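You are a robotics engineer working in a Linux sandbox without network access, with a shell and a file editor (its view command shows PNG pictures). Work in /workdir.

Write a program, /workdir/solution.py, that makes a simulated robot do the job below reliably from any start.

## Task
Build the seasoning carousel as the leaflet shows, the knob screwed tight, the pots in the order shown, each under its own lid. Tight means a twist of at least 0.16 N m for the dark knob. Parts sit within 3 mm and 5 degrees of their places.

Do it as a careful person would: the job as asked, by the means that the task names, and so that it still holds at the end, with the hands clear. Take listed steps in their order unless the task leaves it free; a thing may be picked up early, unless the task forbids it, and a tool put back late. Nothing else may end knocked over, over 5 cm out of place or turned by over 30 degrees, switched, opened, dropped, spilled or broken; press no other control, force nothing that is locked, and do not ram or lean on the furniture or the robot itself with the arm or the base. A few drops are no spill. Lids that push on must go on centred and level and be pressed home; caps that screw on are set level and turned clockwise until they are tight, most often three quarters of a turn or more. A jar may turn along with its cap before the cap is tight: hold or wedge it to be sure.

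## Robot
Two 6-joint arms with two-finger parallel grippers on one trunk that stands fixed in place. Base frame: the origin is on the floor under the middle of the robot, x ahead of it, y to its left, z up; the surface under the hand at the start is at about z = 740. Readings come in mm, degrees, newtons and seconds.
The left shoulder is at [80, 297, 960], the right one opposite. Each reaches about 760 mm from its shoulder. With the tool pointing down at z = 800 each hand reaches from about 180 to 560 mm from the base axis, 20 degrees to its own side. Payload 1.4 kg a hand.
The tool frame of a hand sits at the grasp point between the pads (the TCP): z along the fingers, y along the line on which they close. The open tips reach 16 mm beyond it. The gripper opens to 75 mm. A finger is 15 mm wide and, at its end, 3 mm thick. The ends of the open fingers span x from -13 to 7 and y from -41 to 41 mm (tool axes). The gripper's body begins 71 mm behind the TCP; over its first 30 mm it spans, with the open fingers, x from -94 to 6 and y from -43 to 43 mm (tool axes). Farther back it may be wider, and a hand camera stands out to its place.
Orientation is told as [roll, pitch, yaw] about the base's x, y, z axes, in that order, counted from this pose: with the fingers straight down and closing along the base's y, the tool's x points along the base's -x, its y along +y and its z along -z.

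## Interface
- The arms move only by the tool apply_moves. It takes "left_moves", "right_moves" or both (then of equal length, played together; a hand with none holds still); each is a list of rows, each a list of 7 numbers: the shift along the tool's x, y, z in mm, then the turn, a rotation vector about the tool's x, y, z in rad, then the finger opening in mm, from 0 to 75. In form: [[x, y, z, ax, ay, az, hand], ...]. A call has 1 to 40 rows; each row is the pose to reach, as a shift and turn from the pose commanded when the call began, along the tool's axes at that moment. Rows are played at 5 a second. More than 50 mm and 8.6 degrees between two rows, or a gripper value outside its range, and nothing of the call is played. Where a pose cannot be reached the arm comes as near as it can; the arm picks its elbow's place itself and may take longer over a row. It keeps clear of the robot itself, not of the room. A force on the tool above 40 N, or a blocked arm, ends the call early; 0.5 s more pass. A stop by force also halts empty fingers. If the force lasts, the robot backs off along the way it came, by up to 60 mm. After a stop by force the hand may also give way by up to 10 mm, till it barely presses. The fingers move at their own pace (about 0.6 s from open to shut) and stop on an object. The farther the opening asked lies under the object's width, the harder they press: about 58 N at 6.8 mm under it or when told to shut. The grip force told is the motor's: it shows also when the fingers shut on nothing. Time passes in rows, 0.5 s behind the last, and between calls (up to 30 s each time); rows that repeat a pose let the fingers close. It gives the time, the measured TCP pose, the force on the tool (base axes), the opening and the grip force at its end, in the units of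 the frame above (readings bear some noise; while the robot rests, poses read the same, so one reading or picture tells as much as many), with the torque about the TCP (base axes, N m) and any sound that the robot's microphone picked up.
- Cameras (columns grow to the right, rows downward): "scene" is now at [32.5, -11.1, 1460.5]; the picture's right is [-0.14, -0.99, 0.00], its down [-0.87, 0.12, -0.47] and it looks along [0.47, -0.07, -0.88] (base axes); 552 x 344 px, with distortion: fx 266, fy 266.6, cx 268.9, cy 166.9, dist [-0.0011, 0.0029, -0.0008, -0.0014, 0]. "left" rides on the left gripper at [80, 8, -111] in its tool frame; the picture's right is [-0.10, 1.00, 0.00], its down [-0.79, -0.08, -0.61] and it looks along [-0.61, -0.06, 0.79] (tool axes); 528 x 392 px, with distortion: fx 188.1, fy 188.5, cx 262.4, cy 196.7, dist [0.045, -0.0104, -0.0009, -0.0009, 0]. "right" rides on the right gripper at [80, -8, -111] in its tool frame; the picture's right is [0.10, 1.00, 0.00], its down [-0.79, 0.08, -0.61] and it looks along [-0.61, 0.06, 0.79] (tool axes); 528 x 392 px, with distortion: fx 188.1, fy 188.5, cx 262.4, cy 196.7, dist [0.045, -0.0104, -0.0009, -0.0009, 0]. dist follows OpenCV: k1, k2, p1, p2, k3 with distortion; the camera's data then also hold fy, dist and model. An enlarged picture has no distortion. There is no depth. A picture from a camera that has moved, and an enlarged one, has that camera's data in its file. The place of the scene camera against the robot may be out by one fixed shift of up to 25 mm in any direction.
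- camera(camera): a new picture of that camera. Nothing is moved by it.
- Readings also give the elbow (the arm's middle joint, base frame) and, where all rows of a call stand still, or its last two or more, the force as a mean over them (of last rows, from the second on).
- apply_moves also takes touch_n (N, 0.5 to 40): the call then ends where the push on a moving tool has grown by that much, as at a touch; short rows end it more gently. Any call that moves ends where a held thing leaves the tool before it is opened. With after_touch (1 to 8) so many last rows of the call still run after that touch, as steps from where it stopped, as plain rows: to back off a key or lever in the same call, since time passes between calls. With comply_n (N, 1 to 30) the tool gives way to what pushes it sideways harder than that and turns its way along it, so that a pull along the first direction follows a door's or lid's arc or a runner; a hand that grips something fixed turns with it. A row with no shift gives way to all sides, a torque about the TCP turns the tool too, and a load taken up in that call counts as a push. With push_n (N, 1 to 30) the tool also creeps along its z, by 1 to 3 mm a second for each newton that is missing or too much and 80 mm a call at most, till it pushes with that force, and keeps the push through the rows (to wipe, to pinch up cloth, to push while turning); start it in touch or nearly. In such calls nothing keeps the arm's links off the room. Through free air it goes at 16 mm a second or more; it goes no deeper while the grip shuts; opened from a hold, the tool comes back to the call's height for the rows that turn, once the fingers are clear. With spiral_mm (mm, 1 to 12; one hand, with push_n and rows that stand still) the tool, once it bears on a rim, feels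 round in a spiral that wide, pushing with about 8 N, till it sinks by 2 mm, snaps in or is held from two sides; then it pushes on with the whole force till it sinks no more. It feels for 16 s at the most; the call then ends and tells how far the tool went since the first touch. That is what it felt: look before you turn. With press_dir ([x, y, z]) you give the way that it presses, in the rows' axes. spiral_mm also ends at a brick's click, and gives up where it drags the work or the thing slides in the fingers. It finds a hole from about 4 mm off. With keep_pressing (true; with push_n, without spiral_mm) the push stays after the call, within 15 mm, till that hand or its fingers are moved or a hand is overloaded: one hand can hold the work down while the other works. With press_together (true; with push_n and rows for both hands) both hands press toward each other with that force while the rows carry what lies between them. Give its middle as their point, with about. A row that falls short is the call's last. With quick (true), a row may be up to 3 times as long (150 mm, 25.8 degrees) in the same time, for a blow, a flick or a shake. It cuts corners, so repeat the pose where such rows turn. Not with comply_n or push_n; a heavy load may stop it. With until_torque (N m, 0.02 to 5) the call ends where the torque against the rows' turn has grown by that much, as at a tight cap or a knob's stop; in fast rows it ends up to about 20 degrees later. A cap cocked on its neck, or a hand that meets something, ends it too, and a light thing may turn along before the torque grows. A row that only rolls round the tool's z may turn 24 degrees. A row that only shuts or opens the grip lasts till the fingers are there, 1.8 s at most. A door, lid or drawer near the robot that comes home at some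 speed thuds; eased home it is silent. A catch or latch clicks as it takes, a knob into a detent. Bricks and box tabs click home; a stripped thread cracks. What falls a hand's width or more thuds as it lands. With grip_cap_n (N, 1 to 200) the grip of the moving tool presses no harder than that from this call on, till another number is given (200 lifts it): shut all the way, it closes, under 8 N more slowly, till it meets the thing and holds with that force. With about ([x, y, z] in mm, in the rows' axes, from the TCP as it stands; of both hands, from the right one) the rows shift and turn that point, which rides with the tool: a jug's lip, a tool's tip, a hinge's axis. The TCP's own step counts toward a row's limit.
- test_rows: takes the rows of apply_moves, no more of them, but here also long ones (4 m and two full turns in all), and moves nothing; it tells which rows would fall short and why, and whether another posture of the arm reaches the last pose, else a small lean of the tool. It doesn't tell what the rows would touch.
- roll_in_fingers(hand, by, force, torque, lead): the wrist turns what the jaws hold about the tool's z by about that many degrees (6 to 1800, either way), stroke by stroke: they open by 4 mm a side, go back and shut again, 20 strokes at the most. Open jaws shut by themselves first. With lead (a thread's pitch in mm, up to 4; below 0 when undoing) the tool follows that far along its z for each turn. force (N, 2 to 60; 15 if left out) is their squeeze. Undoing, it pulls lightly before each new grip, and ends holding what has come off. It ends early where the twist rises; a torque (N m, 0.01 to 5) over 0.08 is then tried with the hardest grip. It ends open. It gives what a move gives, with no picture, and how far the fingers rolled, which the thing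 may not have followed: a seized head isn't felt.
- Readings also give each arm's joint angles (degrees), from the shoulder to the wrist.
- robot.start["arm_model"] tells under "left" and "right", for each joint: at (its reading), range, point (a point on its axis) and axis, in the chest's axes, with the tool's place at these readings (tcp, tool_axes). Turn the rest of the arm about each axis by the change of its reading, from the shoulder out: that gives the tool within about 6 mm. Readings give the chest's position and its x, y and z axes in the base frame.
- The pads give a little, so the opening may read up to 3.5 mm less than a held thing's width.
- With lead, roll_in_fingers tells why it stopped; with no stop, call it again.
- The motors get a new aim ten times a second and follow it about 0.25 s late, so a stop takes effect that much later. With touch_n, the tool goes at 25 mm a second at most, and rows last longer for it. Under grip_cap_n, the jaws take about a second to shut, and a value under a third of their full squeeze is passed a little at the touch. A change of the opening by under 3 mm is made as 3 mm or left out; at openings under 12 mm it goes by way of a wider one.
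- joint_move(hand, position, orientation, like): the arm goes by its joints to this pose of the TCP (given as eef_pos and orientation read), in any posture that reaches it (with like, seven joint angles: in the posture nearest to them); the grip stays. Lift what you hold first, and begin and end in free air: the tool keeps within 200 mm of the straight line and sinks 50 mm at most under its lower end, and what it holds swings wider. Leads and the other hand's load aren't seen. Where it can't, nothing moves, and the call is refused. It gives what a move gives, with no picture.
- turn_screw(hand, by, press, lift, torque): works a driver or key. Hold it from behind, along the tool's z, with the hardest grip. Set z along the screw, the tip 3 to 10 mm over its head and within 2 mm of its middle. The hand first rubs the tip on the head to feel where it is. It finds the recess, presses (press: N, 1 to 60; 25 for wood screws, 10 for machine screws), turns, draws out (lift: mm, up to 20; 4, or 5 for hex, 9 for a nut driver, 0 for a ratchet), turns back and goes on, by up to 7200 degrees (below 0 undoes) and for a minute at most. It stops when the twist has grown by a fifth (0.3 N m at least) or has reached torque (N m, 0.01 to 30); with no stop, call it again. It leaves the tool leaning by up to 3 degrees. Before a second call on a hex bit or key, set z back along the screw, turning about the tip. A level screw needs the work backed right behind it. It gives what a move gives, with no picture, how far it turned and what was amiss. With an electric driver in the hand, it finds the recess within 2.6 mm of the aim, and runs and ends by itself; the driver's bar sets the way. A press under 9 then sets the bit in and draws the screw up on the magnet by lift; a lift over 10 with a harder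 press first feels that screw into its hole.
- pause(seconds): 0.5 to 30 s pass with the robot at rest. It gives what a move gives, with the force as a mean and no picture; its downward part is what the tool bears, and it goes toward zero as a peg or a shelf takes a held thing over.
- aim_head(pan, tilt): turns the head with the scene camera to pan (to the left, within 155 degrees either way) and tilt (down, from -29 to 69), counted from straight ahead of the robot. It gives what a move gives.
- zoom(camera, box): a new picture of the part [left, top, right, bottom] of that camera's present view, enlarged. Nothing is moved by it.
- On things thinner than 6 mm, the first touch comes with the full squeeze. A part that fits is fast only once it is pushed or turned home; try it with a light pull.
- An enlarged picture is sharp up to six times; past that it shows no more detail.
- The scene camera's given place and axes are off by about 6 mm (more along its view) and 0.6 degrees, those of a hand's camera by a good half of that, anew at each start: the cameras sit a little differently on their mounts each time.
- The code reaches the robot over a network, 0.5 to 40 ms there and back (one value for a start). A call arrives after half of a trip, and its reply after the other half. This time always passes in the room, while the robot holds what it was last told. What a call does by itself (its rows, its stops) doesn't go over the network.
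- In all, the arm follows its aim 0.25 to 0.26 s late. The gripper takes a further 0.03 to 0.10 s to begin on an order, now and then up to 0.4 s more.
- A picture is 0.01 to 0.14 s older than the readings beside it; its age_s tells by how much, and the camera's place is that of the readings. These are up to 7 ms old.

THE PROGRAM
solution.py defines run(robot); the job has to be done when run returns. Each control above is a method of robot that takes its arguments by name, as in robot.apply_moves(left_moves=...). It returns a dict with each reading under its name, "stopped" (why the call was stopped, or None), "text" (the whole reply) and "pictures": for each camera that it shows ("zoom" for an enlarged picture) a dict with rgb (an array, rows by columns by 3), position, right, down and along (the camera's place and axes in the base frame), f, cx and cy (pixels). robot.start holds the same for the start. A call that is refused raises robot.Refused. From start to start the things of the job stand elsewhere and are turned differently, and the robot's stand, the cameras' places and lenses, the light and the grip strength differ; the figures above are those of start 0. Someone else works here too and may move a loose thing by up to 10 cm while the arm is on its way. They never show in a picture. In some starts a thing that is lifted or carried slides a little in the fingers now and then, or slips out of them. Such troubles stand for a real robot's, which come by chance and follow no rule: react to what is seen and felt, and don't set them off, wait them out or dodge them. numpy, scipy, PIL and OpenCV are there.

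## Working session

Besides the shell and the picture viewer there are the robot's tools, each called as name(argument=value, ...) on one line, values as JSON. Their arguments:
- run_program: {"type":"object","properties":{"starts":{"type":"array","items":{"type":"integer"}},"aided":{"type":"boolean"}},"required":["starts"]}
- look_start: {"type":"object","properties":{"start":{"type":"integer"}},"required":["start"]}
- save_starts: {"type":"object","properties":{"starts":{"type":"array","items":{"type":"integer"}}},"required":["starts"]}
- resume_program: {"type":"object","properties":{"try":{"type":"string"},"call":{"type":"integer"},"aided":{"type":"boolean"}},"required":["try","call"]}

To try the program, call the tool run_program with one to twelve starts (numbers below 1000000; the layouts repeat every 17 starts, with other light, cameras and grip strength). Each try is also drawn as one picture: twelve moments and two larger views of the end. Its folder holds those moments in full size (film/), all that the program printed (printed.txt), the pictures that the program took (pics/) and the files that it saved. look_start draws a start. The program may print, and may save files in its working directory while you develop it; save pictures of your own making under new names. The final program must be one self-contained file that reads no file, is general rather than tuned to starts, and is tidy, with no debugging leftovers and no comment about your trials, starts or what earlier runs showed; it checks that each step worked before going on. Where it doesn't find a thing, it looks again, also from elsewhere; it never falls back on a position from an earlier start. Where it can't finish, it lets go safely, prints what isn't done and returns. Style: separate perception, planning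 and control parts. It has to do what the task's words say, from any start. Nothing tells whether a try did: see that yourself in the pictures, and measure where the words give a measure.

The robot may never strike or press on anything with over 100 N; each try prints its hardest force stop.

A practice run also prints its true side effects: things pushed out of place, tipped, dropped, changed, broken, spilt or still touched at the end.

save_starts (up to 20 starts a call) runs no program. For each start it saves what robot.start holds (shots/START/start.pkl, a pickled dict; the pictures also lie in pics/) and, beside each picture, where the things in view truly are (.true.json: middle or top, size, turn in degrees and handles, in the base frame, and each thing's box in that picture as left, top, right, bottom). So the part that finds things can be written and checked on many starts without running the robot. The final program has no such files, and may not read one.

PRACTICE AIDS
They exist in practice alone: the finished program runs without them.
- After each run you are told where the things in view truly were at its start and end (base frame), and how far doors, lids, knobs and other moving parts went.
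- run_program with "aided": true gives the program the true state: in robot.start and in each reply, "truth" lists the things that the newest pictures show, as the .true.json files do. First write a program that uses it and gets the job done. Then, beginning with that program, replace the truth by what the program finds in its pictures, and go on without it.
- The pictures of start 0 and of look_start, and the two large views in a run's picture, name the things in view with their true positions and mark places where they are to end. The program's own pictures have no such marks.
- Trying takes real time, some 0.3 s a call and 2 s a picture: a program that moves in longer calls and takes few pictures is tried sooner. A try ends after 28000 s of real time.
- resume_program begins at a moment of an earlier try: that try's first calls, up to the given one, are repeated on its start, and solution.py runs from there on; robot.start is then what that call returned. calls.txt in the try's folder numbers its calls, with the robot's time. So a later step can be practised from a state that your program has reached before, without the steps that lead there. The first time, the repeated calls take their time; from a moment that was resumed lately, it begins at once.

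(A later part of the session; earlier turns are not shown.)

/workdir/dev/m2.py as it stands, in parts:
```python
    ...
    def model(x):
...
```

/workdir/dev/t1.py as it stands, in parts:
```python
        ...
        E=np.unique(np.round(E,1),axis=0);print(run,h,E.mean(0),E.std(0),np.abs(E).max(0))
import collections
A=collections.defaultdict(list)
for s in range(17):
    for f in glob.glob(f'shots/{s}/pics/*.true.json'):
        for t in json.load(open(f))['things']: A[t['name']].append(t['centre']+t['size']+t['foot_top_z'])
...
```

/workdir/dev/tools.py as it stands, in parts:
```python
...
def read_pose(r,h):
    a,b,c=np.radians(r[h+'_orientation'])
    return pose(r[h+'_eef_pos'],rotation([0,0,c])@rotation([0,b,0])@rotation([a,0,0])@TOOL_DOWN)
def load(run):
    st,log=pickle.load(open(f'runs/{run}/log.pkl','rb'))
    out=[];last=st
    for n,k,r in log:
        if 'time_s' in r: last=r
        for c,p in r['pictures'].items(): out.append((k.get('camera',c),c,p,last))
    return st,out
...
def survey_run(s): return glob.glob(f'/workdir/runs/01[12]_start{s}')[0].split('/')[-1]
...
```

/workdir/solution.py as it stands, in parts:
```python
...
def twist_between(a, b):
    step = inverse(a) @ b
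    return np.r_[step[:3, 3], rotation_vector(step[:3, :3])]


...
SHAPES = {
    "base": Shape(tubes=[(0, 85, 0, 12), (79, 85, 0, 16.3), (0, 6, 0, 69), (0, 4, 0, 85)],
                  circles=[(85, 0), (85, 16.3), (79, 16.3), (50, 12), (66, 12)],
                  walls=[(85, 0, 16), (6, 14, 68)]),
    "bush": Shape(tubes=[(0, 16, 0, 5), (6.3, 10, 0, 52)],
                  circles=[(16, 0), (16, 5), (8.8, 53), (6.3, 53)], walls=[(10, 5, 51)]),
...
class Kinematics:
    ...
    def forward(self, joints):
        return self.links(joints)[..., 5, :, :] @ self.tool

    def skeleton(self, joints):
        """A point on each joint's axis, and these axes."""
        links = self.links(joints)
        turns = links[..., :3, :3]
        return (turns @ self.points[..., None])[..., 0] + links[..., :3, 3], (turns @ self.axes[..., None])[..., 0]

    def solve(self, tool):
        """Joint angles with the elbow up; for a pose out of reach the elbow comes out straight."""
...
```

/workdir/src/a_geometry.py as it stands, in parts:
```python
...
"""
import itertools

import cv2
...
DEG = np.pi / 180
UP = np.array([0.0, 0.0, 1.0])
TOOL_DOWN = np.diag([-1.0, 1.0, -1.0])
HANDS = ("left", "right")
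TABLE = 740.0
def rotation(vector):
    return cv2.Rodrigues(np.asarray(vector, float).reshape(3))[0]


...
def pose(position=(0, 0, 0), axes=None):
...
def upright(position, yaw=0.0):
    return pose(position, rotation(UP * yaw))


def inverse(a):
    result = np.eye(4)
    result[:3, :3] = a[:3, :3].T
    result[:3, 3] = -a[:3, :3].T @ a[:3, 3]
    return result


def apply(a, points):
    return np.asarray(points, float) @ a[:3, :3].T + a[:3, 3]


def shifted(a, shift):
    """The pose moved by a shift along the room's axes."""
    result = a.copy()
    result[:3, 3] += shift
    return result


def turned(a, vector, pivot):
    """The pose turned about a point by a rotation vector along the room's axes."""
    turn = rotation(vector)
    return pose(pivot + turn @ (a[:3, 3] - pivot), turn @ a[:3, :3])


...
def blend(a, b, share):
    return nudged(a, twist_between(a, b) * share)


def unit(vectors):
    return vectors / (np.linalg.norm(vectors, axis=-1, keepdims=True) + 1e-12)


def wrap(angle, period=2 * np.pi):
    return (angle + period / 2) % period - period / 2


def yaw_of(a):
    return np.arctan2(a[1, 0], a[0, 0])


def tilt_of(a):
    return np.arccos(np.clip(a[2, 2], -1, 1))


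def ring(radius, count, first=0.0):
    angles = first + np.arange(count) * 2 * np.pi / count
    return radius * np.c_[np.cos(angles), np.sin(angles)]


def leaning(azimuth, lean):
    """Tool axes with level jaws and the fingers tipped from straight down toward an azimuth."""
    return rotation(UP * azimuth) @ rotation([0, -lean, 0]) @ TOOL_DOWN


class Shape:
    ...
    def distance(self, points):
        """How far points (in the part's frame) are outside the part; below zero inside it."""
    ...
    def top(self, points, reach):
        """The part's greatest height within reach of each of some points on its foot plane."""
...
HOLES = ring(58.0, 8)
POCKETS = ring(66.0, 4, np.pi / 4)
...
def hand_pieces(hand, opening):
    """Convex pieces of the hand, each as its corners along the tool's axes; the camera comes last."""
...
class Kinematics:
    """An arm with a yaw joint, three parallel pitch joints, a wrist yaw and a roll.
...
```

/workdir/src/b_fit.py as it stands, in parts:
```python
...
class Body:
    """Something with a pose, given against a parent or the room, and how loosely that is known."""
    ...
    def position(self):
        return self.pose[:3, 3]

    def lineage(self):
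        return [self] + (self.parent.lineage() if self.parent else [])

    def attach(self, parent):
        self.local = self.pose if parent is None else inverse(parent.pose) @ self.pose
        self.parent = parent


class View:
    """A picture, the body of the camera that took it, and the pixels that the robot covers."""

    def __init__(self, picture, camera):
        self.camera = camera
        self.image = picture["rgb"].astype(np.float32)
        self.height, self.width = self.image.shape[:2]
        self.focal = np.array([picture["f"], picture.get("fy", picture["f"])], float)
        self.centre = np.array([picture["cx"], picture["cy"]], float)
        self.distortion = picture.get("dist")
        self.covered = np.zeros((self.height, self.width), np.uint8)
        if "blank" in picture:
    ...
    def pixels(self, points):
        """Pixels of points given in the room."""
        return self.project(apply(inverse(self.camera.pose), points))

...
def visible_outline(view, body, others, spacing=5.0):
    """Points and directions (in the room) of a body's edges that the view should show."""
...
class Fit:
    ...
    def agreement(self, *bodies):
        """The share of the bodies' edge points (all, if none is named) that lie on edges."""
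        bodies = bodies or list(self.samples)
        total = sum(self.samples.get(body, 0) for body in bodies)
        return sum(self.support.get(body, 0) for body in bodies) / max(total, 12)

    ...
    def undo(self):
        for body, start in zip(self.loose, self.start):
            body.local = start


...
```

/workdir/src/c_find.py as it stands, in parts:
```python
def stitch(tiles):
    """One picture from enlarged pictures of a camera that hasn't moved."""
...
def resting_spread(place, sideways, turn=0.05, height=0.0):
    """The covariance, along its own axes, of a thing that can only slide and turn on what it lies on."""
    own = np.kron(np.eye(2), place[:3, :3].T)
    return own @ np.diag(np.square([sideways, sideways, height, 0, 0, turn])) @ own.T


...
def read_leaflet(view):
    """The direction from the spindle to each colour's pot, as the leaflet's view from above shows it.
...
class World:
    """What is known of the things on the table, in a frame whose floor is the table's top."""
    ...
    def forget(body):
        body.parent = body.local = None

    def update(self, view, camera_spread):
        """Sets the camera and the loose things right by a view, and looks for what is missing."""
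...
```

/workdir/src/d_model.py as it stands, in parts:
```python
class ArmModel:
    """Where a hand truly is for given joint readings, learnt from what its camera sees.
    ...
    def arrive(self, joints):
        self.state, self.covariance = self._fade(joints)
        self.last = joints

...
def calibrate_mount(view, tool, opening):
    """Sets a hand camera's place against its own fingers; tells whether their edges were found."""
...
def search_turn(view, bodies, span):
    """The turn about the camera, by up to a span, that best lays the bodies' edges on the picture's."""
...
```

```bash
cd /workdir; df -h . | tail -1
cat > src/e_plan.py <<'E'


# =====================================================================================
# Planning: which hand takes a part, how it holds it, and by which way it goes
# =====================================================================================

# width between the pads; height of the fingertips over the part's foot; height over its seat at which it
# enters; how far off its middle may be there; and its mass in kg
Handling = collections.namedtuple("Handling", "width tip entry tolerance mass")
HANDLING = {
    "bush": Handling(20.0, 33.0, 73.0, 1.0, 0.08),
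    "cage": Handling(32.0, 9.5, 48.0, 0.8, 0.1),
    "ball": Handling(20.0, 2.0, 12.0, 1.5, 0.03),
    "platter": Handling(42.0, 12.0, 33.0, 0.8, 0.2),
    "knob": Handling(29.0, 12.0, 20.0, 0.8, 0.04),
    "pot": Handling(45.0, 22.0, 6.5, 0.9, 0.06),
    "lid": Handling(15.0, 14.0, 8.0, 0.8, 0.02),
}
PAD = 8.0
FINGER_ROOM = 9.0
AZIMUTHS = np.arange(-180, 180, 10) * DEG
LEANS = np.arange(-12, 63, 3) * DEG

# A hand, the tool's axes with which it picks the part and those with which it sets it down, and where.
Move = collections.namedtuple("Move", "cost arm part pick put seat")


def grasp_poses(kind, position, axes):
    """Tool poses with given axes (any array of them) that pinch a part standing at a position."""
    sine, cosine = -axes[..., 2, 0], -axes[..., 2, 2]
    along = 1.5 * sine
    depth = 16 - (PAD - (7 - along) * np.abs(sine)) / cosine
    tools = np.tile(np.eye(4), axes.shape[:-2] + (1, 1))
    tools[..., :3, :3] = axes
    tools[..., :3, 3] = (position + UP * (HANDLING[kind].tip + PAD)
                         - axes[..., 0] * along[..., None] - axes[..., 2] * depth[..., None])
    return tools


def placing_pose(part, seat, axes):
    """The tool pose, with axes near the given ones, at which a held part stands level on a seat."""
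    tool, shape = pose(axes=axes), part.shape
    if not shape.sphere:
        tool = turned(tool, np.cross((tool @ part.local)[:3, 2], UP), np.zeros(3))
    if part.kind == "platter":
        tool = turned(tool, UP * wrap(yaw_of(seat.pose) - yaw_of(tool @ part.local), shape.period), np.zeros(3))
    return shifted(tool, seat.position + UP * shape.sphere - apply(tool @ part.local, UP * shape.sphere))


@functools.lru_cache(maxsize=None)
def hand_cloud(hand, opening, spacing):
    """Points all over the hand, along the tool's axes."""
    pieces = hand_pieces(hand, opening)
    points = np.vstack([np.linspace(a, b, int(np.linalg.norm(a - b) / spacing) + 2)
                        for piece in pieces for a, b in itertools.combinations(piece, 2)])
    return np.vstack(pieces + [points[np.unique(np.round(points / spacing), axis=0, return_index=True)[1]]])


def clearance(hand, opening, tools, things):
    """For each tool pose, the room round the hand as a share of the room that it should have."""
    cloud = hand_cloud(hand, opening, 9.0)
    wanted = np.clip(5 + 0.07 * (16 - cloud[:, 2]), 5, 12)
    points = cloud @ tools[:, :3, :3].transpose(0, 2, 1) + tools[:, None, :3, 3]
    points[..., 2] += 5 * (cloud[:, 2] > 0)
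    which, index = np.nonzero(points[..., 2] < TABLE + 115)
    points = points[which, index]
    room = points[:, 2] - TABLE
    for body in things:
        place, reach = body.pose, max(body.shape.radius, body.shape.height) + 15
        near = np.flatnonzero((np.abs(points[:, 0] - place[0, 3]) < reach) & (np.abs(points[:, 1] - place[1, 3]) < reach))
        if len(near):
            room[near] = np.minimum(room[near], body.shape.distance(apply(inverse(place), points[near])))
    result = np.ones(len(tools))
    np.minimum.at(result, which, room / wanted[index])
    return result


def pose_costs(arm, kind, tools, things, rise):
    """How awkward each tool pose is, with a straight rise above it; infinite where it can't be had."""
    joints, slack = arm.model.joints(tools)
    above = tools.copy()
    above[..., 2, 3] += rise
    slack = np.minimum(slack, arm.model.joints(above)[1] + 3 * DEG)
    able = slack > 3 * DEG
    room = np.zeros(able.shape)
    room[able] = clearance(arm.hand, HANDLING[kind].width + 2 * FINGER_ROOM, tools[able], things)
    lean = np.arcsin(-tools[..., 2, 0])
    costs = (4 * np.maximum(1 - slack / (25 * DEG), 0) ** 2 + 12 * (1 - room) ** 2
             + ((lean - 15 * DEG) / (45 * DEG)) ** 2 + 0.3 * (joints[..., 5] / (90 * DEG)) ** 2)
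    return np.where(able & (room > 0.15), costs, np.inf)


class Planner:
    """Chooses among hands, grasps and stops on the way, for the things as they stand now."""

    AXES = np.array([[leaning(azimuth, lean) for lean in LEANS] for azimuth in AZIMUTHS])
    RELAY = 3.0

    def __init__(self, arms, things):
        self.arms, self.things, self.tables = arms, things, {}

    def _costs(self, arm, part, spot):
        """The tool's axes and their costs, by azimuth and lean, for holding a part where it is or on a seat."""
        if (arm, spot) not in self.tables:
            axes, things, rise = self.AXES, self.things, 50.0
            if spot is not part:
                things = [body for body in things if body is not part] + [spot]
                rise += HANDLING[part.kind].entry * (spot.parent is not None)
                if part.kind == "platter":
                    axes = rotation(UP * (yaw_of(spot.pose) - yaw_of(part.pose))) @ axes
            tools = grasp_poses(part.kind, spot.position + UP * release_height(part.kind, spot), axes)
            self.tables[arm, spot] = axes, pose_costs(arm, part.kind, tools, things, rise)
        return self.tables[arm, spot]

    def _direct(self, arm, part, start, seat):
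        (pick_axes, pick), (put_axes, put) = self._costs(arm, part, start), self._costs(arm, part, seat)
        if part.shape.sphere:
            a, b = (np.unravel_index(costs.argmin(), costs.shape) for costs in (pick, put))
            return Move(pick[a] + put[b], arm, part, pick_axes[a], put_axes[b], seat)
        total = pick[:, None] + put[None]
        if part.kind == "platter" and seat.parent and start.parent is None:
            total[np.abs(wrap(AZIMUTHS[:, None] - AZIMUTHS, part.shape.period)) > DEG] = np.inf
        a, b, lean = np.unravel_index(total.argmin(), total.shape)
        return Move(total[a, b, lean], arm, part, pick_axes[a, lean], put_axes[b, lean], seat)

    def _best(self, part, start, seat):
        return min((self._direct(arm, part, start, seat) for arm in self.arms), key=lambda move: move.cost)

    def free_spots(self, part, near, count):
        """Roomy places on the table for a part, near a point and apart from one another."""
        spots = np.stack(np.meshgrid(np.arange(230 + part.shape.radius, 700, 15), np.arange(-450, 451, 15), [TABLE]),
                         axis=-1).reshape(-1, 3)
        room = np.min([np.linalg.norm(spots[:, :2] - body.position[:2], axis=1) - body.shape.radius
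                       for body in self.things if body is not part], axis=0) - part.shape.radius
        costs = np.where(room > 15, np.linalg.norm(spots - near, axis=1) + 3 * np.maximum(55 - room, 0), np.inf)
        chosen = []
        while len(chosen) < count and np.isfinite(costs.min()):
            spot = spots[costs.argmin()]
            chosen.append(Body(upright(spot, yaw_of(part.pose)), kind=part.kind))
            costs[np.linalg.norm(spots - spot, axis=1) < 60] = np.inf
        return chosen

    def next_move(self, parts, seats):
        """The best move that brings one of some like parts to one of some seats, or else nearer to it."""
        best = min((self._best(part, part, seat) for part in parts for seat in seats), key=lambda move: move.cost)
        if best.cost > self.RELAY:
            part = min(parts, key=lambda body: min(self._costs(arm, body, body)[1].min() for arm in self.arms))
            for spot in self.free_spots(part, np.array([380.0, 0.0, TABLE]), 5):
                first = self._best(part, part, spot)
                cost = first.cost + min(self._best(part, spot, seat).cost for seat in seats) + self.RELAY
                if cost < best.cost:
                    best = first._replace(cost=cost)
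        return best if np.isfinite(best.cost) else None


def release_height(kind, seat):
    """How far over its seat a part is let go: the fingers can't follow a ball into the cage."""
    return 11.5 if kind == "ball" and seat.parent is not None and seat.parent.kind == "cage" else 0.0


def route(arm, goal, things, side=15.0, over=18.0):
    """Tool poses from the hand's present one to a goal: up, across just clear of all things, and down."""
    start, hub = arm.tool.pose, arm.kinematics.points[0]
    shares = np.linspace(0, 1, int(np.linalg.norm(goal[:3, 3] - start[:3, 3]) / 12) + 10)
    places = start[:3, 3] + shares[:, None] * (goal[:3, 3] - start[:3, 3])
    rays = places[:, :2] - hub[:2]
    radii, bearings = np.linalg.norm(rays, axis=1), np.arctan2(rays[:, 1], rays[:, 0])
    places[:, :2] = hub[:2] + unit(rays) * np.maximum(radii, np.interp(shares, (0, 1), np.minimum(radii[[0, -1]], 300)))[:, None]
    ends = [upright((0, 0, 0), -bearings[k]) @ pose(axes=end[:3, :3]) for k, end in ((0, start), (-1, goal))]
    tools = np.array([upright(place, bearing) @ blend(*ends, share) for place, bearing, share in zip(places, bearings, shares)])
    cloud = hand_cloud(arm.hand, 10 * np.ceil(max(arm.opening, arm.grip) / 10), 25.0)
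    if arm.held:
        radius = arm.held.shape.radius
        disc = np.vstack([ring(r, int(r / 3) + 6) for r in np.arange(radius, 0, -18)])
        cloud = np.vstack([cloud, apply(arm.held.local, np.c_[disc, np.zeros(len(disc))])])
    points = (cloud @ tools[:, :3, :3].transpose(0, 2, 1) + tools[:, None, :3, 3]).reshape(-1, 3)
    ground = np.full(len(points), TABLE)
    for body in things:
        if body is not arm.held:
            ground = np.maximum(ground, body.summit(points, side))
    heights = places[:, 2] + np.maximum((ground + over - points[:, 2]).reshape(len(tools), -1).max(axis=1), 0)
    along = np.r_[0, np.cumsum(np.linalg.norm(np.diff(places[:, :2], axis=0), axis=1) + 1.0)]
    heights = (heights[None] - 1.2 * np.abs(along[:, None] - along)).max(axis=1)
    tools[:, 2, 3] = np.minimum(np.maximum.accumulate(heights), np.maximum.accumulate(heights[::-1])[::-1])
    return np.vstack([straight(start, tools[0]), tools, straight(tools[-1], goal)])


def straight(start, goal):
    count = int(np.linalg.norm(goal[:3, 3] - start[:3, 3]) / 8) + 2
    return np.array([blend(start, goal, share) for share in np.linspace(0, 1, count)])
E
python - <<'E'
s=open('/workdir/src/a_geometry.py').read()
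s=s.replace("import itertools\n","import collections\nimport functools\nimport itertools\n")
s=s.replace('''def ring(radius''','''def read_pose(reply, hand):
    roll, pitch, yaw = np.radians(reply[f"{hand}_orientation"])
    return pose(reply[f"{hand}_eef_pos"],
                rotation([0, 0, yaw]) @ rotation([0, pitch, 0]) @ rotation([roll, 0, 0]) @ TOOL_DOWN)


def orientation_of(tool):
    m = tool[:3, :3] @ TOOL_DOWN
    return np.degrees([np.arctan2(m[2, 1], m[2, 2]), -np.arcsin(m[2, 0]), np.arctan2(m[1, 0], m[0, 0])]).tolist()


def camera_pose(picture):
    return pose(picture["position"], np.c_[picture["right"], picture["down"], picture["along"]])


def ring(radius''')
open('/workdir/src/a_geometry.py','w').write(s)
s=open('/workdir/src/b_fit.py').read()
s=s.replace('''        self.parent = parent


class View''','''        self.parent = parent

    def summit(self, points, reach):
        """The body's greatest height within reach of the plumb lines through some points."""
        place, shape = self.pose, self.shape
        if shape.sphere:
            place = pose(apply(place, UP * shape.sphere) - UP * shape.sphere)
        if tilt_of(place) < 15 * DEG:
            return place[2, 3] + shape.top(apply(inverse(upright(place[:3, 3], yaw_of(place))), points), reach)
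        middle, size = apply(place, UP * shape.height / 2), np.hypot(shape.radius, shape.height / 2)
        return np.where(np.linalg.norm(points[:, :2] - middle[:2], axis=1) < size + reach, middle[2] + size, -np.inf)


class View''')
open('/workdir/src/b_fit.py','w').write(s)
E
cat > dev/t16.py <<'E'
from tools import *
M={**pickle.load(open('dev/map_a.pkl','rb')),**pickle.load(open('dev/map_b.pkl','rb'))}
class FA:
    def __init__(s,st,h):
        s.hand=h;s.kinematics=Kinematics(st['arm_model'][h],pose(st['chest position'],np.transpose(st['chest axes'])));s.model=ArmModel(s.kinematics)
true=pickle.load(open('dev/truemaps.pkl','rb'))
def al(R): return '%d/%d'%(round(np.arctan2(R[0,1],R[1,1])/-DEG),round(np.arcsin(-R[2,0])/DEG))
for s in map(int,sys.argv[1:]):
    st=pickle.load(open(f'runs/{survey_run(s)}/log.pkl','rb'))[0];A=[FA(st,h) for h in HANDS]
    T=true[s][0]@inverse(M[s][0]);T=upright([T[0,3]+T[0,2]*740,T[1,3]+T[1,2]*740,0],yaw_of(T))
    B={n:Body(T@p,name=n,kind=k) for n,k,c,p in M[s][1]};base=B['base'];base.local=upright(base.position)
    t=time.time();line='%d base %s: '%(s,base.position[:2].round())
    def do(parts,seats):
        global line
        while parts:
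            for k in range(3):
                m=Planner(A,list(B.values())).next_move(parts,seats)
                if m is None: line+=' FAIL %s |'%parts[0].name;m=Move(0,0,parts[0],0,0,seats[0]);m.part.parent,m.part.local=m.seat.parent,m.seat.local;break
                if m.cost>2.5 or m.seat.parent is None: line+=' %s %s %.1f %s>%s%s |'%(m.part.name,m.arm.hand[0],m.cost,al(m.pick),al(m.put),'' if m.seat.parent else ' R')
                m.part.parent,m.part.local=m.seat.parent,m.seat.local
                if m.seat.parent: break
            parts.remove(m.part)
            if m.seat in seats: seats.remove(m.seat)
    S=lambda k,p,par: Body(upright(p),par,kind=k)
    do([B['bush']],[S('bush',(0,0,12),base)]);do([B['cage']],[S('cage',(0,0,17),base)])
    do([b for b in B.values() if b.kind=='ball'],[S('ball',(x,y,-5),B['cage']) for x,y in HOLES])
    do([B['platter']],[S('platter',(0,0,32),base)]);do([B['knob']],[S('knob',(0,0,65),base)])
    for c,k in (('red',3),('green',0),('blue',1),('yellow',2)): do([B[c+' pot']],[S('pot',(*POCKETS[k],6),B['platter'])])
    for c in ('red','green','blue','yellow'): do([B[c+' lid']],[S('lid',(0,0,34),B[c+' pot'])])
    print(line,'%.0fs'%(time.time()-t),flush=True)
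E
export OMP_NUM_THREADS=1; (python dev/t16.py 17 18 19 20 21 22 23 24 25 > /tmp/a.txt 2>&1 &  python dev/t16.py 26 27 28 29 30 31 32 33 > /tmp/b.txt 2>&1; wait); cat /tmp/a.txt /tmp/b.txt
```

```text
/dev/vda        252G  2.0G   80G   3% /
17 base [505.  50.]:  11s
18 base [505.  -0.]:  12s
19 base [555. -50.]:  ball 3 l 3.1 0/18>-50/15 R | 11s
20 base [ 505. -100.]:  ball 8 l 3.0 -20/48>-40/42 | 12s
21 base [505.  50.]:  12s
22 base [505.  -0.]:  11s
23 base [ 505. -200.]:  ball 2 l 4.6 -20/51>-50/15 R | 13s
24 base [ 505. -200.]:  green lid r 6.7 40/57>20/57 | 13s
25 base [505.  -0.]:  12s
26 base [505.   0.]:  12s
27 base [ 505. -200.]:  11s
28 base [505.  -0.]:  bush l 7.1 -20/60>-30/60 | 12s
29 base [505.   0.]:  knob l 4.4 -40/54>-30/54 | 12s
30 base [505. 200.]:  ball 8 l 3.2 100/0>-10/18 | 13s
31 base [ 505. -100.]:  12s
32 base [505. 100.]:  13s
33 base [505. 200.]:  FAIL ball 8 | 14s
```

```bash
cd /workdir; cat > src/f_control.py <<'E'


# =====================================================================================
# Control: the arms and the head
# =====================================================================================

class Trouble(Exception):
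    """A step didn't go as planned."""


class Friction:
    """How far each joint's command must lead its reading: a bias, and a dead band on either side of it."""

    def __init__(self):
        self.state = np.radians([[0, 0.35], [0, 0.85], [0, 0.45], [0, 0.45], [0, 0.4], [0, 0.42]])
        self.covariance = np.tile(np.diag(np.radians([0.2, 0.12]) ** 2), (6, 1, 1))

    def lead(self, sides):
        return self.state[:, 0] + sides * self.state[:, 1]

    def sides(self, lead):
        return np.clip((lead - self.state[:, 0]) / self.state[:, 1], -1, 1)

    def doubt(self, bias, band=0.0):
        self.covariance += np.diag([bias ** 2, band ** 2])

    def learn(self, lead, sides, moved):
        for k in np.flatnonzero(moved):
            row = np.array([1.0, sides[k]])
            gain = self.covariance[k] @ row / (row @ self.covariance[k] @ row + (0.1 * DEG) ** 2)
            self.state[k] += gain * np.clip(lead[k] - row @ self.state[k], -0.6 * DEG, 0.6 * DEG)
            self.covariance[k] -= np.outer(gain, row @ self.covariance[k])
        self.state[:, 1] = np.clip(self.state[:, 1], 0.15 * DEG, 1.6 * DEG)


class Arm:
    """One arm: keeps track of its commanded pose, and makes up for its joints' friction."""

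    STILL = 0.05 * DEG
    SUBSETS = np.array(list(itertools.product((0.0, 1.0), repeat=6)))

    def __init__(self, robot, hand):
        start = robot.start
        self.robot, self.hand, self.side = robot, hand, 1 if hand == "left" else -1
        chest = pose(start["chest position"], np.transpose(start["chest axes"]))
        self.kinematics = Kinematics(start["arm_model"][hand], chest)
        self.model, self.friction = ArmModel(self.kinematics), Friction()
        self.command = read_pose(start, hand)
        self.told_mount = inverse(self.command) @ camera_pose(start["pictures"][hand])
        self.tool = Body(self.command)
        self.camera = Body(self.told_mount, self.tool)
        self.grip, self.held, self.parked = 75.0, None, False
        self.park_pose = pose([100, 526 * self.side, 1000], leaning(80 * DEG * self.side, 0))
        self._take(start)

    def _take(self, reply):
        self.reply, self.opening = reply, reply[f"{self.hand}_grip_width"]
        self._locate(read_pose(reply, self.hand))

    def _locate(self, told):
        self.joints = self.kinematics.solve(told)
        self.model.arrive(self.joints)
        self.tool.local = self.model.tool(self.joints)

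    @property
    def lead(self):
        return self.kinematics.solve(self.command) - self.joints

    def set_command(self, told):
        """Goes by the joints to a pose as the robot reads it."""
        self.command = told
        self._take(self.robot.joint_move(hand=self.hand, position=told[:3, 3].tolist(), orientation=orientation_of(told),
                                         like=list(self.reply[f"{self.hand}_joint angles"])))

    def play(self, poses, **options):
        """Plays commanded poses as rows; tells why the robot stopped them, if it did."""
        rows, before = [], self.command
        for target in poses:
            step = twist_between(before, target)
            count = int(max(np.linalg.norm(step[:3]) / 48, np.linalg.norm(step[3:]) / (8.2 * DEG))) + 1
            rows += [blend(before, target, (k + 1) / count) for k in range(count)]
            before = target
        for first in range(0, len(rows), 40):
            moves = [[*twist_between(self.command, row).tolist(), self.grip] for row in rows[first:first + 40]]
            self._take(self.robot.apply_moves(**{f"{self.hand}_moves": moves}, **options))
            self.command = rows[first + len(moves) - 1]
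            stopped = self.reply["stopped"]
            if stopped:
                note("stopped", stopped, self.reply["text"][:300])  # dbg
                self.set_command(self.kinematics.forward(self.joints + self.friction.lead(0)))
                return stopped
        return None

    def _commands(self, path, speed):
        """Commanded poses that take the joints along a path with a soft start and end, and the joints' last ways."""
        path = np.vstack([self.joints, path])
        tools = self.kinematics.forward(path)
        shifts = np.linalg.norm(np.diff(tools[:, :3, 3], axis=0), axis=1)
        turns = np.linalg.norm(np.diff(tools[:, :3, :3], axis=0), axis=(1, 2)) / np.sqrt(2)
        along = np.r_[0, np.cumsum(np.maximum(shifts, turns * 300) * 0.2 ** -1 / speed + 1e-9)]
        rows = np.arange(1, int(along[-1] + 2.7) + 1)
        pace = np.cumsum(np.minimum(np.minimum(rows, rows[::-1]) / 3, 1))
        steps = np.stack([np.interp(pace / pace[-1] * along[-1], along, column) for column in path.T], axis=1)
        sides, anchor, commands = self.friction.sides(self.lead), self.joints, []
        idle = np.ptp(path, axis=0) < self.STILL
        for joints in steps:
            moving = (np.abs(joints - anchor) > 0.2 * self.STILL) & ~idle
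            sides, anchor = np.where(moving, np.sign(joints - anchor), sides), np.where(moving, joints, anchor)
            commands.append(np.where(idle, self.joints + self.lead, joints + self.friction.lead(sides)))
        commands = np.clip(commands, *(self.kinematics.limits + (0.3 * DEG, -0.3 * DEG)).T)
        commands[:, 2] = np.maximum(commands[:, 2], self.kinematics.straight + 1.5 * DEG)
        return self.kinematics.forward(np.vstack([commands, commands[-1:]])), sides

    def follow(self, path, speed, free=True):
        """Takes the joints along a path at a speed in mm/s; in free air, learns their friction from it."""
        before, self.parked = self.joints, False
        poses, sides = self._commands(path, speed)
        stopped = self.play(poses)
        if stopped:
            raise Trouble(f"the {self.hand} arm was stopped ({stopped})")
        travel = np.linalg.norm(self.joints - before)
        self.friction.doubt(0.03 * DEG + 0.25 * DEG * min(travel, 1), 0.01 * DEG + 0.12 * DEG * min(travel, 1))
        if free:
            self.friction.learn(self.lead, sides, np.abs(self.joints - before) > 3 * self.STILL)
        note("follow", self.hand, len(poses), "miss", (np.atleast_2d(path)[-1] - self.joints) / DEG, "sides", sides, "lead", self.lead / DEG, "F", self.reply[self.hand + "_force"], level=2)  # dbg

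    def travel(self, tools, speed=None, free=True):
        self.follow(self.model.joints(tools)[0], speed or (150 if self.held else 210), free)

    def slide(self, goal, speed=60, free=True):
        self.travel(straight(self.tool.pose, goal), speed, free)

    def aim(self, goal, point):
        """A short move toward a pose, by those joints that bring a point of the tool most surely to its place."""
        points, axes = self.kinematics.skeleton(self.joints)
        here = apply(self.kinematics.forward(self.joints), point)
        effect = np.vstack([np.cross(axes, here - points).T, axes.T]) / np.c_[[0.5, 0.5, 1.5, 0.6 * DEG, 0.6 * DEG, 2 * DEG]]
        wanted, sides = self.model.joints(goal)[0] - self.joints, self.friction.sides(self.lead)
        steps = np.linalg.pinv(effect * self.SUBSETS[:, None, :], 1e-4) @ (effect @ wanted)
        scatter = np.radians(0.06 + 0.07 * np.abs(np.sign(steps) - sides)) * self.SUBSETS
        costs = (((wanted - steps) @ effect.T) ** 2).sum(axis=1) + (scatter ** 2 @ (effect ** 2).sum(axis=0))
        steps = steps[np.where(np.abs(steps - wanted).max(axis=1) < 3 * DEG, costs, np.inf).argmin()]
        if np.abs(steps).max() > self.STILL:
            self.follow(self.joints + steps, 60)

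    def offset(self, goal, point):
        """How far a point of the tool is from where it would be at a pose."""
        return apply(self.tool.pose, point) - apply(goal, point)

    def settle(self, goal, point, tolerance, tries=3):
        for _ in range(tries):
            if np.linalg.norm(self.offset(goal, point) * (1, 1, 0.6)) < tolerance:
                break
            self.aim(goal, point)

    def set_grip(self, opening, relax=False, **options):
        """Moves the fingers; with relax, the arm first stops pressing on what it touches."""
        if relax:
            self.play([self.kinematics.forward(self.joints + self.friction.lead(0.6 * self.friction.sides(self.lead)))])
        self.grip = float(np.clip(opening, 0, 75))
        self.play([self.command] * 2, **options)

    def hold(self, part):
        self.held, self.model.load = part, HANDLING[part.kind].mass if part else 0.0
        self.friction.doubt(0.2 * DEG)

    def cover(self, view, margin):
        """Marks the arm's pixels in a view."""
        pieces = hand_pieces(self.hand, self.opening)
        own = view.camera is self.camera
        for piece in pieces[:-2] if own else pieces:
            view.cover(apply(self.tool.pose, piece), margin)
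        joints = self.model.skeleton(self.joints)
        for k in () if own else range(1, 5):
            view.cover(joints[k:k + 2], 50 + margin)

    def view(self, box=None):
        """A picture of the hand's camera, or of a part of its field."""
        if box is None:
            picture = self.robot.camera(camera=self.hand)["pictures"][self.hand]
        else:
            picture = self.robot.zoom(camera=self.hand, box=box)["pictures"]["zoom"]
        self._locate(camera_pose(picture) @ inverse(self.told_mount))
        return View(picture, self.camera)


class Head:
    """The scene camera."""

    TILT, FOCAL = 55.0, 1000.0
    STRIPS = ((0.31, 1.08), (-0.03, 0.95), (-0.37, 0.54))

    def __init__(self, robot):
        self.robot = robot
        robot.aim_head(pan=0, tilt=self.TILT)
        picture = robot.camera(camera="scene")["pictures"]["scene"]
        self.camera = Body(camera_pose(picture))
        self.whole = View(picture, self.camera)

    def _zoom(self, middle, focal):
        size = np.array([self.whole.width, self.whole.height], float)
        half = size / 2 * min(self.whole.focal[0] / focal, 1)
        middle = np.clip(middle, half, size - half)
        return self.robot.zoom(camera="scene", box=np.r_[middle - half, middle + half].tolist())["pictures"]["zoom"]

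    def panorama(self):
        """The table and the leaflet, put together from enlarged pictures."""
        focal, (cx, cy) = self.whole.focal[0], self.whole.centre
        width, tiles = self.whole.width * focal / self.FOCAL, []
        for down, half in self.STRIPS:
            left, right = max(cx - half * focal, 0), min(cx + half * focal, self.whole.width)
            for column in np.linspace(left + width / 2, right - width / 2, int(np.ceil((right - left) / width))):
                tiles.append(self._zoom((column, cy + down * focal), self.FOCAL))
        return View(stitch(tiles), self.camera)

    def close_up(self, point, radius):
        distance = np.linalg.norm(point - self.camera.position)
        focal = min(0.5 * self.whole.height * distance / radius, 6 * self.whole.focal[0])
        return View(self._zoom(self.whole.pixels(point), focal), self.camera)
E
cat > src/g_job.py <<'E'


# =====================================================================================
# The job
# =====================================================================================

SEAT_HEIGHTS = {"bush": 12.0, "cage": 17.0, "ball": -5.0, "platter": 32.0, "knob": 65.0, "pot": 6.0, "lid": 34.0}


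def seat_on(parent, kind, spot=(0.0, 0.0)):
    return Body(upright((*spot, SEAT_HEIGHTS[kind])), parent, kind=kind)


def contact_point(part):
    """Where the pads hold a part, in its own frame."""
    return UP * (HANDLING[part.kind].tip + PAD)


class Builder:
    """Carries out the leaflet's steps, checking each by sight and by the arms' readings."""

    LOOKOUTS = (((400, 150, 930), -24, 10), ((430, 400, 900), -15, 25), ((520, 0, 900), -8, 30))
    FINGER_BOX = [176, 140, 352, 270]
    HEAD_SPREAD = np.array([13, 13, 18, 0.012, 0.012, 0.012])

    def __init__(self, robot):
        self.robot, self.world = robot, World()
        self.arms = [Arm(robot, hand) for hand in HANDS]
        self.head, self.order = None, None

    # ---- seeing

    def survey(self):
        """Parks the arms and finds all things anew."""
        for arm in self.arms:
            self.park(arm)
        first = not self.world.things
        view = self.head.panorama()
        self.world.update(view, self.HEAD_SPREAD * (1 if first else 0.01))
        self.order = self.order or read_leaflet(view)
        note("survey, missing", [body.name for body in self.world.missing])  # dbg
        show(view, self.world.things, "survey")  # dbg

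    def look(self, arm, loose, from_head=None):
        """Sets a hand's pose and those of some loose things right by the hand's camera."""
        views, things = [arm.view()], self.world.things
        arm.cover(views[0], 2)
        if from_head is not None:
            views.append(self.head.close_up(from_head.position, from_head.shape.radius + 25))
            arm.cover(views[1], 5)
            loose = {**loose, self.head.camera: self.HEAD_SPREAD * 0.005}
        spread = arm.model.spread(arm.joints)
        doubt = np.sqrt(np.diag(spread)[3:].max())
        dump(self, arm, views, loose)  # dbg
        before = {body: body.pose for body in [arm.tool, *loose]}  # dbg
        if doubt > 0.7 * DEG:
            fixed = [body for body in things if body is not arm.held]
            arm.tool.local = search_turn(views[0], fixed, min(3 * doubt, 10 * DEG)) @ arm.tool.local
        fit = Fit(views, things, {arm.tool: spread, **loose}, reaches=(12, 9, 6, 4, 3, 2, 2))
        note("look %.2f %d" % (fit.agreement(), sum(fit.support.values())), *["| %s %.2f %s" % (body.name, fit.agreement(body), twist_between(before[body], body.pose) / np.r_[1, 1, 1, DEG, DEG, DEG]) for body in before if body is not self.head.camera])  # dbg
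        for view in views:  # dbg
            show(view, things, "look")  # dbg
        if fit.agreement() < 0.5:
            fit.undo()
            arm.tool.local = arm.model.tool(arm.joints)
            return None
        arm.model.learn(arm.joints, arm.tool.pose, fit.spread(arm.tool))
        return fit

    def calibrate(self, arm):
        """Learns where a hand and its camera truly are, from a few looks over the table."""
        mounted = False
        for (x, y, z), azimuth, lean in self.LOOKOUTS:
            arm.travel(route(arm, pose((x, y * arm.side, z), leaning(azimuth * arm.side * DEG, lean * DEG)),
                             self.world.things, 30, 40))
            mounted = mounted or calibrate_mount(arm.view(self.FINGER_BOX), arm.tool, arm.opening)
            self.look(arm, {})

    # ---- moving

    def park(self, arm):
        if not arm.parked:
            arm.travel(route(arm, arm.park_pose, self.world.things, 25, 30))
            arm.parked = True

    def approach(self, arm, goal):
        for other in self.arms:
            if other is not arm:
                self.park(other)
        arm.travel(route(arm, goal, self.world.things))

    def pick(self, move):
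        """Takes a part up, after a look at where it stands now."""
        arm, part, handling = move.arm, move.part, HANDLING[move.part.kind]

        def grasp(height):
            return shifted(grasp_poses(part.kind, part.position, move.pick), UP * height)
        point = apply(inverse(grasp(0)), part.position + contact_point(part))
        over = part.shape.height - handling.tip
        arm.grip = handling.width + 2 * FINGER_ROOM
        self.approach(arm, grasp(over + 22))
        for height in (over + 6, over / 2):
            fit = self.look(arm, {part: resting_spread(part.pose, 2.0)})
            if not fit or fit.agreement(part) < 0.45:
                self.world.forget(part)
                raise Trouble(f"the {part.name} isn't where it was")
            arm.aim(grasp(height), point)
            if np.linalg.norm(arm.offset(grasp(height), point)) > 3:
                arm.settle(grasp(height), point, 2.0)
        arm.aim(grasp(0), point)
        arm.settle(grasp(0), point, 1.5)
        note("grasp off", arm.offset(grasp(0), point))  # dbg
        arm.set_grip(handling.width - 9)
        note("width", arm.opening, arm.reply[arm.hand + "_finger_force"])  # dbg
        if abs(arm.opening + 1.5 - handling.width) > 3.5:
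            arm.set_grip(handling.width + 2 * FINGER_ROOM)
            raise Trouble(f"the fingers missed the {part.name}")
        part.attach(arm.tool)
        middle = apply(part.local, contact_point(part))
        part.local = turned(shifted(part.local, (0, -middle[1], 0)), np.cross(part.local[:3, 2], part.local[:3, 2] * (1, 0, 1)),
                            middle * (1, 0, 1))
        arm.hold(part)

    def grip_spread(self, part, scale):
        """The covariance of a held part's pose: it can slide and swing between the pads."""
        lever = np.block([[np.eye(3), np.cross(np.eye(3), contact_point(part))], [np.zeros((3, 3)), np.eye(3)]])
        own = lever @ np.kron(np.eye(2), part.local[:3, :3].T)
        swing = 0.0 if part.shape.sphere else DEG
        spread = own @ np.diag(np.square([2, 0.4, 2, 0.6 * swing, 2.5 * swing, 0.6 * swing])) @ own.T
        spread[5, 5] += (2 * swing) ** 2
        return spread * scale ** 2

    def loose_support(self, seat):
        """The things under a seat that may not be quite where they are thought to be."""
        loose = {}
        for body in seat.lineage()[1:]:
            spins_freely = body.kind in ("cage", "platter")
            loose[body] = [0.3, 0.3, 0.2, 0.1 * DEG, 0.1 * DEG, 2 * DEG * spins_freely]
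        return loose

    def align(self, move):
        """Brings a held part over its seat, looking and correcting on the way down."""
        arm, part, seat, handling = move.arm, move.part, move.seat, HANDLING[move.part.kind]
        entry = handling.entry * (seat.parent is not None)
        tolerance = handling.tolerance if seat.parent else 4.0

        def goal(height):
            return shifted(placing_pose(part, seat, move.put), UP * (entry + height))
        self.approach(arm, goal(24))
        height = 24
        for turn in range(7):
            if arm.opening < handling.width - 5:
                raise Trouble(f"the {part.name} slipped out")
            fit = self.look(arm, {part: self.grip_spread(part, 0.4 if turn else 1), **self.loose_support(seat)},
                            part if part.shape.radius > 30 and seat.parent else None)
            if not fit:
                raise Trouble("the hand's camera doesn't show what it should")
            point = apply(part.local, UP * part.shape.sphere)
            offset = arm.offset(goal(height), point)
            note("align", height, offset, "tilt %.1f" % (tilt_of(part.pose) / DEG))  # dbg
            if height <= 6 and np.linalg.norm(offset[:2]) < tolerance:
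                break
            height = 13 if height > 13 and np.linalg.norm(offset[:2]) > 4 else 5
            arm.aim(goal(height), point)
            arm.settle(goal(height), point, tolerance, 2)
            if handling.tolerance > 1.2 and height == 5 or not seat.parent:
                break

    def lower(self, move):
        """Lets a held part straight down onto its seat, in steps short enough to meet a rim gently."""
        arm, part, seat = move.arm, move.part, move.seat
        start = arm.tool.pose

        def height():
            return apply(part.pose, UP * part.shape.sphere)[2] - part.shape.sphere - seat.position[2]
        top, release = height(), release_height(part.kind, seat)
        end = release if release else -2.5
        stops = [stop for stop in np.arange(HANDLING[part.kind].entry * bool(seat.parent) - 7, end + 5, -18)] + [end]
        for stop in stops:
            arm.slide(shifted(start, UP * (stop - top)), free=False)
            note("lower to %.1f: %.1f" % (stop, height()), (part.position - seat.position)[:2], arm.reply[arm.hand + "_force"])  # dbg
            if height() > max(stop, 0) + 4:
                return False
        return True

    def release(self, move):
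        arm, part, seat = move.arm, move.part, move.seat
        arm.set_grip(HANDLING[part.kind].width + 2 * FINGER_ROOM - 4, relax=True)
        yaw = yaw_of(part.pose)
        part.parent, part.local = None, upright(seat.position, yaw)
        part.attach(seat.parent)
        arm.hold(None)

    def put(self, move):
        arm, part = move.arm, move.part
        self.align(move)
        self.lower(move)
        if part.kind == "knob" and move.seat.parent:
            self.screw(move)
        self.release(move)
        arm.slide(shifted(arm.tool.pose, UP * (part.shape.height - HANDLING[part.kind].tip + 15)), 100)
        self.look(arm, {part: [1.5, 1.5, 1.5, 2 * DEG, 2 * DEG, 3 * DEG], **self.loose_support(move.seat)})
        part.local = inverse(move.seat.parent.pose) @ upright(move.seat.position, yaw_of(part.pose)) if move.seat.parent else upright(np.r_[part.position[:2], TABLE], yaw_of(part.pose))

    def screw(self, move):
        pass

    # ---- the steps

    def install(self, parts, seats):
        """Sets some like parts on as many seats."""
        parts, seats = list(parts), list(seats)
        for _ in range(3 * len(parts) + 2):
            if not parts:
                return
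            checkpoint(self)  # dbg
            try:
                if self.world.missing:
                    self.survey()
                move = Planner(self.arms, self.world.things).next_move(parts, seats)
                note("MOVE", move.part.name, move.arm.hand, "cost %.1f" % move.cost, describe(move.pick), describe(move.put), move.part.position, "->", move.seat.position)  # dbg
                self.pick(move)
                self.put(move)
                if move.seat.parent:
                    parts.remove(move.part)
                    seats.remove(move.seat)
            except Trouble as trouble:
                note("TROUBLE", trouble)  # dbg
                raise

    def prepare(self):
        for arm in self.arms:
            arm.set_command(arm.park_pose)
            arm.parked = True
        self.head = Head(self.robot)
        self.survey()
        for arm in self.arms[::-1]:
            self.calibrate(arm)
            if arm is self.arms[1]:
                self.park(arm)

    def steps(self):
        world = self.world
        yield [world.bush], lambda: [seat_on(world.base, "bush")]
        yield [world.cage], lambda: [seat_on(world.base, "cage")]
        yield world.balls, lambda: [seat_on(world.cage, "ball", hole) for hole in HOLES]
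        yield [world.platter], lambda: [seat_on(world.base, "platter")]
        yield [world.knob], lambda: [seat_on(world.base, "knob")]
        colours = sorted(self.order, key=lambda colour: -np.cos(self.order[colour]))
        for colour in colours:
            yield [world.pots[colour]], lambda: [seat_on(world.platter, "pot", max(POCKETS, key=lambda pocket: np.cos(np.arctan2(pocket[1], pocket[0]) + yaw_of(world.platter.pose) - self.order[colour])))]
        for colour in colours:
            yield [world.lids[colour]], lambda: [seat_on(world.pots[colour], "lid")]

    def build(self):
        if self.head is None:
            self.prepare()
        for parts, seats in self.steps():
            parts = [part for part in parts if part.parent is None]
            if parts:
                seats = [seat for seat in seats() if all(np.linalg.norm(seat.position - body.position) > 3 or body.kind != seat.kind for body in self.world.things)]
                self.install(parts, seats)
        for arm in self.arms:
            self.park(arm)


def run(robot):
    Builder(robot).build()
E
cat > dev/hooks.py <<'E'


# ---- dev hooks
import pickle, time, base64, zlib, traceback, io
np.set_printoptions(precision=2, suppress=True, linewidth=250)
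class DEV: robot=None; n=0; log=None; stop=None; saved=None; calls=0; pics=0
class Counting:
    def __init__(s, robot): s._r=robot; s.start=robot.start; s.Refused=robot.Refused; s.t=robot.start.get('time_s',0)
    def __getattr__(s, n):
        f=getattr(s._r,n)
        def g(**k):
            r=f(**k); DEV.calls+=1; DEV.pics+=len(r.get('pictures') or {}); s.t=r.get('time_s',s.t); return r
        return g
def note(*a, level=1):
    line='%4d %6.1f '%(DEV.calls,DEV.robot.t)+' '.join(str(x) for x in a)
    DEV.log.write(('   ' if level>1 else '')+line+'\n'); DEV.log.flush()
def describe(R): return '%d/%d'%(round(np.arctan2(R[0,1],R[1,1])/-DEG),round(np.arcsin(-R[2,0])/DEG))
def show(v, bodies, name):
    scale=1.0 if name=='survey' else 1.5
    im=(255*(v.image/255.)**.7).astype(np.uint8)[...,::-1].copy()
    im[v.covered>0,0]=np.minimum(im[v.covered>0,0].astype(int)+40,255)
    im=cv2.resize(im,None,fx=scale,fy=scale,interpolation=cv2.INTER_CUBIC)
    for b in bodies:
        P,_=visible_outline(v,b,bodies,4)
        for x,y in v.pixels(P): cv2.circle(im,(int(((x+.5)*scale-.5)*16),int(((y+.5)*scale-.5)*16)),13,(255,0,255),-1,cv2.LINE_AA,4)
    tag='%04d%s'%(DEV.calls,'' if v.camera.parent else 's')
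    cv2.putText(im,tag,(5,18),0,.6,(0,255,255),2)
    cv2.imwrite('o_%s.jpg'%tag,im,[cv2.IMWRITE_JPEG_QUALITY,88])
CLASSES={}
class P(pickle.Pickler):
    def persistent_id(s,o):
        if o is DEV.robot: return 'robot'
        if isinstance(o,type) and globals().get(o.__name__) is o: return 'class:'+o.__name__
        if isinstance(o,Shape):
            for k,v in SHAPES.items():
                if v is o: return 'shape:'+k
    def reducer_override(s,o):
        if isinstance(o,View):
            d=dict(o.__dict__);d['image']=d['image'].astype(np.uint8) if s.images else None;d['_edges']=None
            if not s.images: d['covered']=None
            return (type(o).__new__ if False else object.__new__,(type(o),),d)
        return NotImplemented
class U(pickle.Unpickler):
    def persistent_load(s,p): return DEV.robot if p=='robot' else SHAPES[p[6:]] if p.startswith('shape:') else globals()[p[6:]]
def pack(o,images=False):
    f=io.BytesIO();p=P(f,4);p.images=images;p.dump(o);return zlib.compress(f.getvalue(),1)
def unpack(b): return U(io.BytesIO(zlib.decompress(b))).load()
def strip(job):
    for a in job.arms: a.reply={k:v for k,v in a.reply.items() if k not in('pictures','truth')}
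def dump(job,arm,views,loose):
    strip(job);open('d_%04d.bin'%DEV.calls,'wb').write(pack((job,arm,views,loose),True))
def checkpoint(job):
    strip(job);open('c_%04d.bin'%DEV.calls,'wb').write(pack((job,DEV.calls)));note('checkpoint',level=2)
    if DEV.stop and DEV.stop(job): raise SystemExit
_run=run
def run(robot):
    DEV.robot=Counting(robot);DEV.log=open('log.txt','w');t=time.process_time()
    try:
        if DEV.saved:
            job,DEV.calls=unpack(base64.b64decode(DEV.saved));job.build()
        else: _run(DEV.robot)
    except SystemExit: pass
    except Exception:
        note(traceback.format_exc());print(traceback.format_exc()[-400:])
    print('calls',DEV.calls,'pics',DEV.pics,'cpu %.0f'%(time.process_time()-t))
E
cat > build.py <<'E'
"""build.py [final] [stop=EXPR] [from=runs/X/c_NNNN.bin] [extra=file]"""
import sys,glob,base64
src=''.join(open(f).read() for f in sorted(glob.glob('/workdir/src/*.py')))
a=dict((x.split('=',1)+[1])[:2] for x in sys.argv[1:])
if 'final' in a: src=''.join(l for l in src.splitlines(True) if not l.rstrip().endswith('# dbg'))
else:
    src+=open('/workdir/dev/hooks.py').read()
    if 'stop' in a: src+='DEV.stop=lambda job: %s\n'%a['stop']
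    if 'from' in a: src+='DEV.saved=%r\n'%base64.b64encode(open(a['from'],'rb').read())
    if 'extra' in a: src+=open(a['extra']).read()
compile(src,'solution.py','exec');open('/workdir/solution.py','w').write(src);print(len(src.splitlines()),'lines')
E
python build.py 'stop=sum(b.parent is not None for b in job.world.balls)>=2'
```

```text
1716 lines
```

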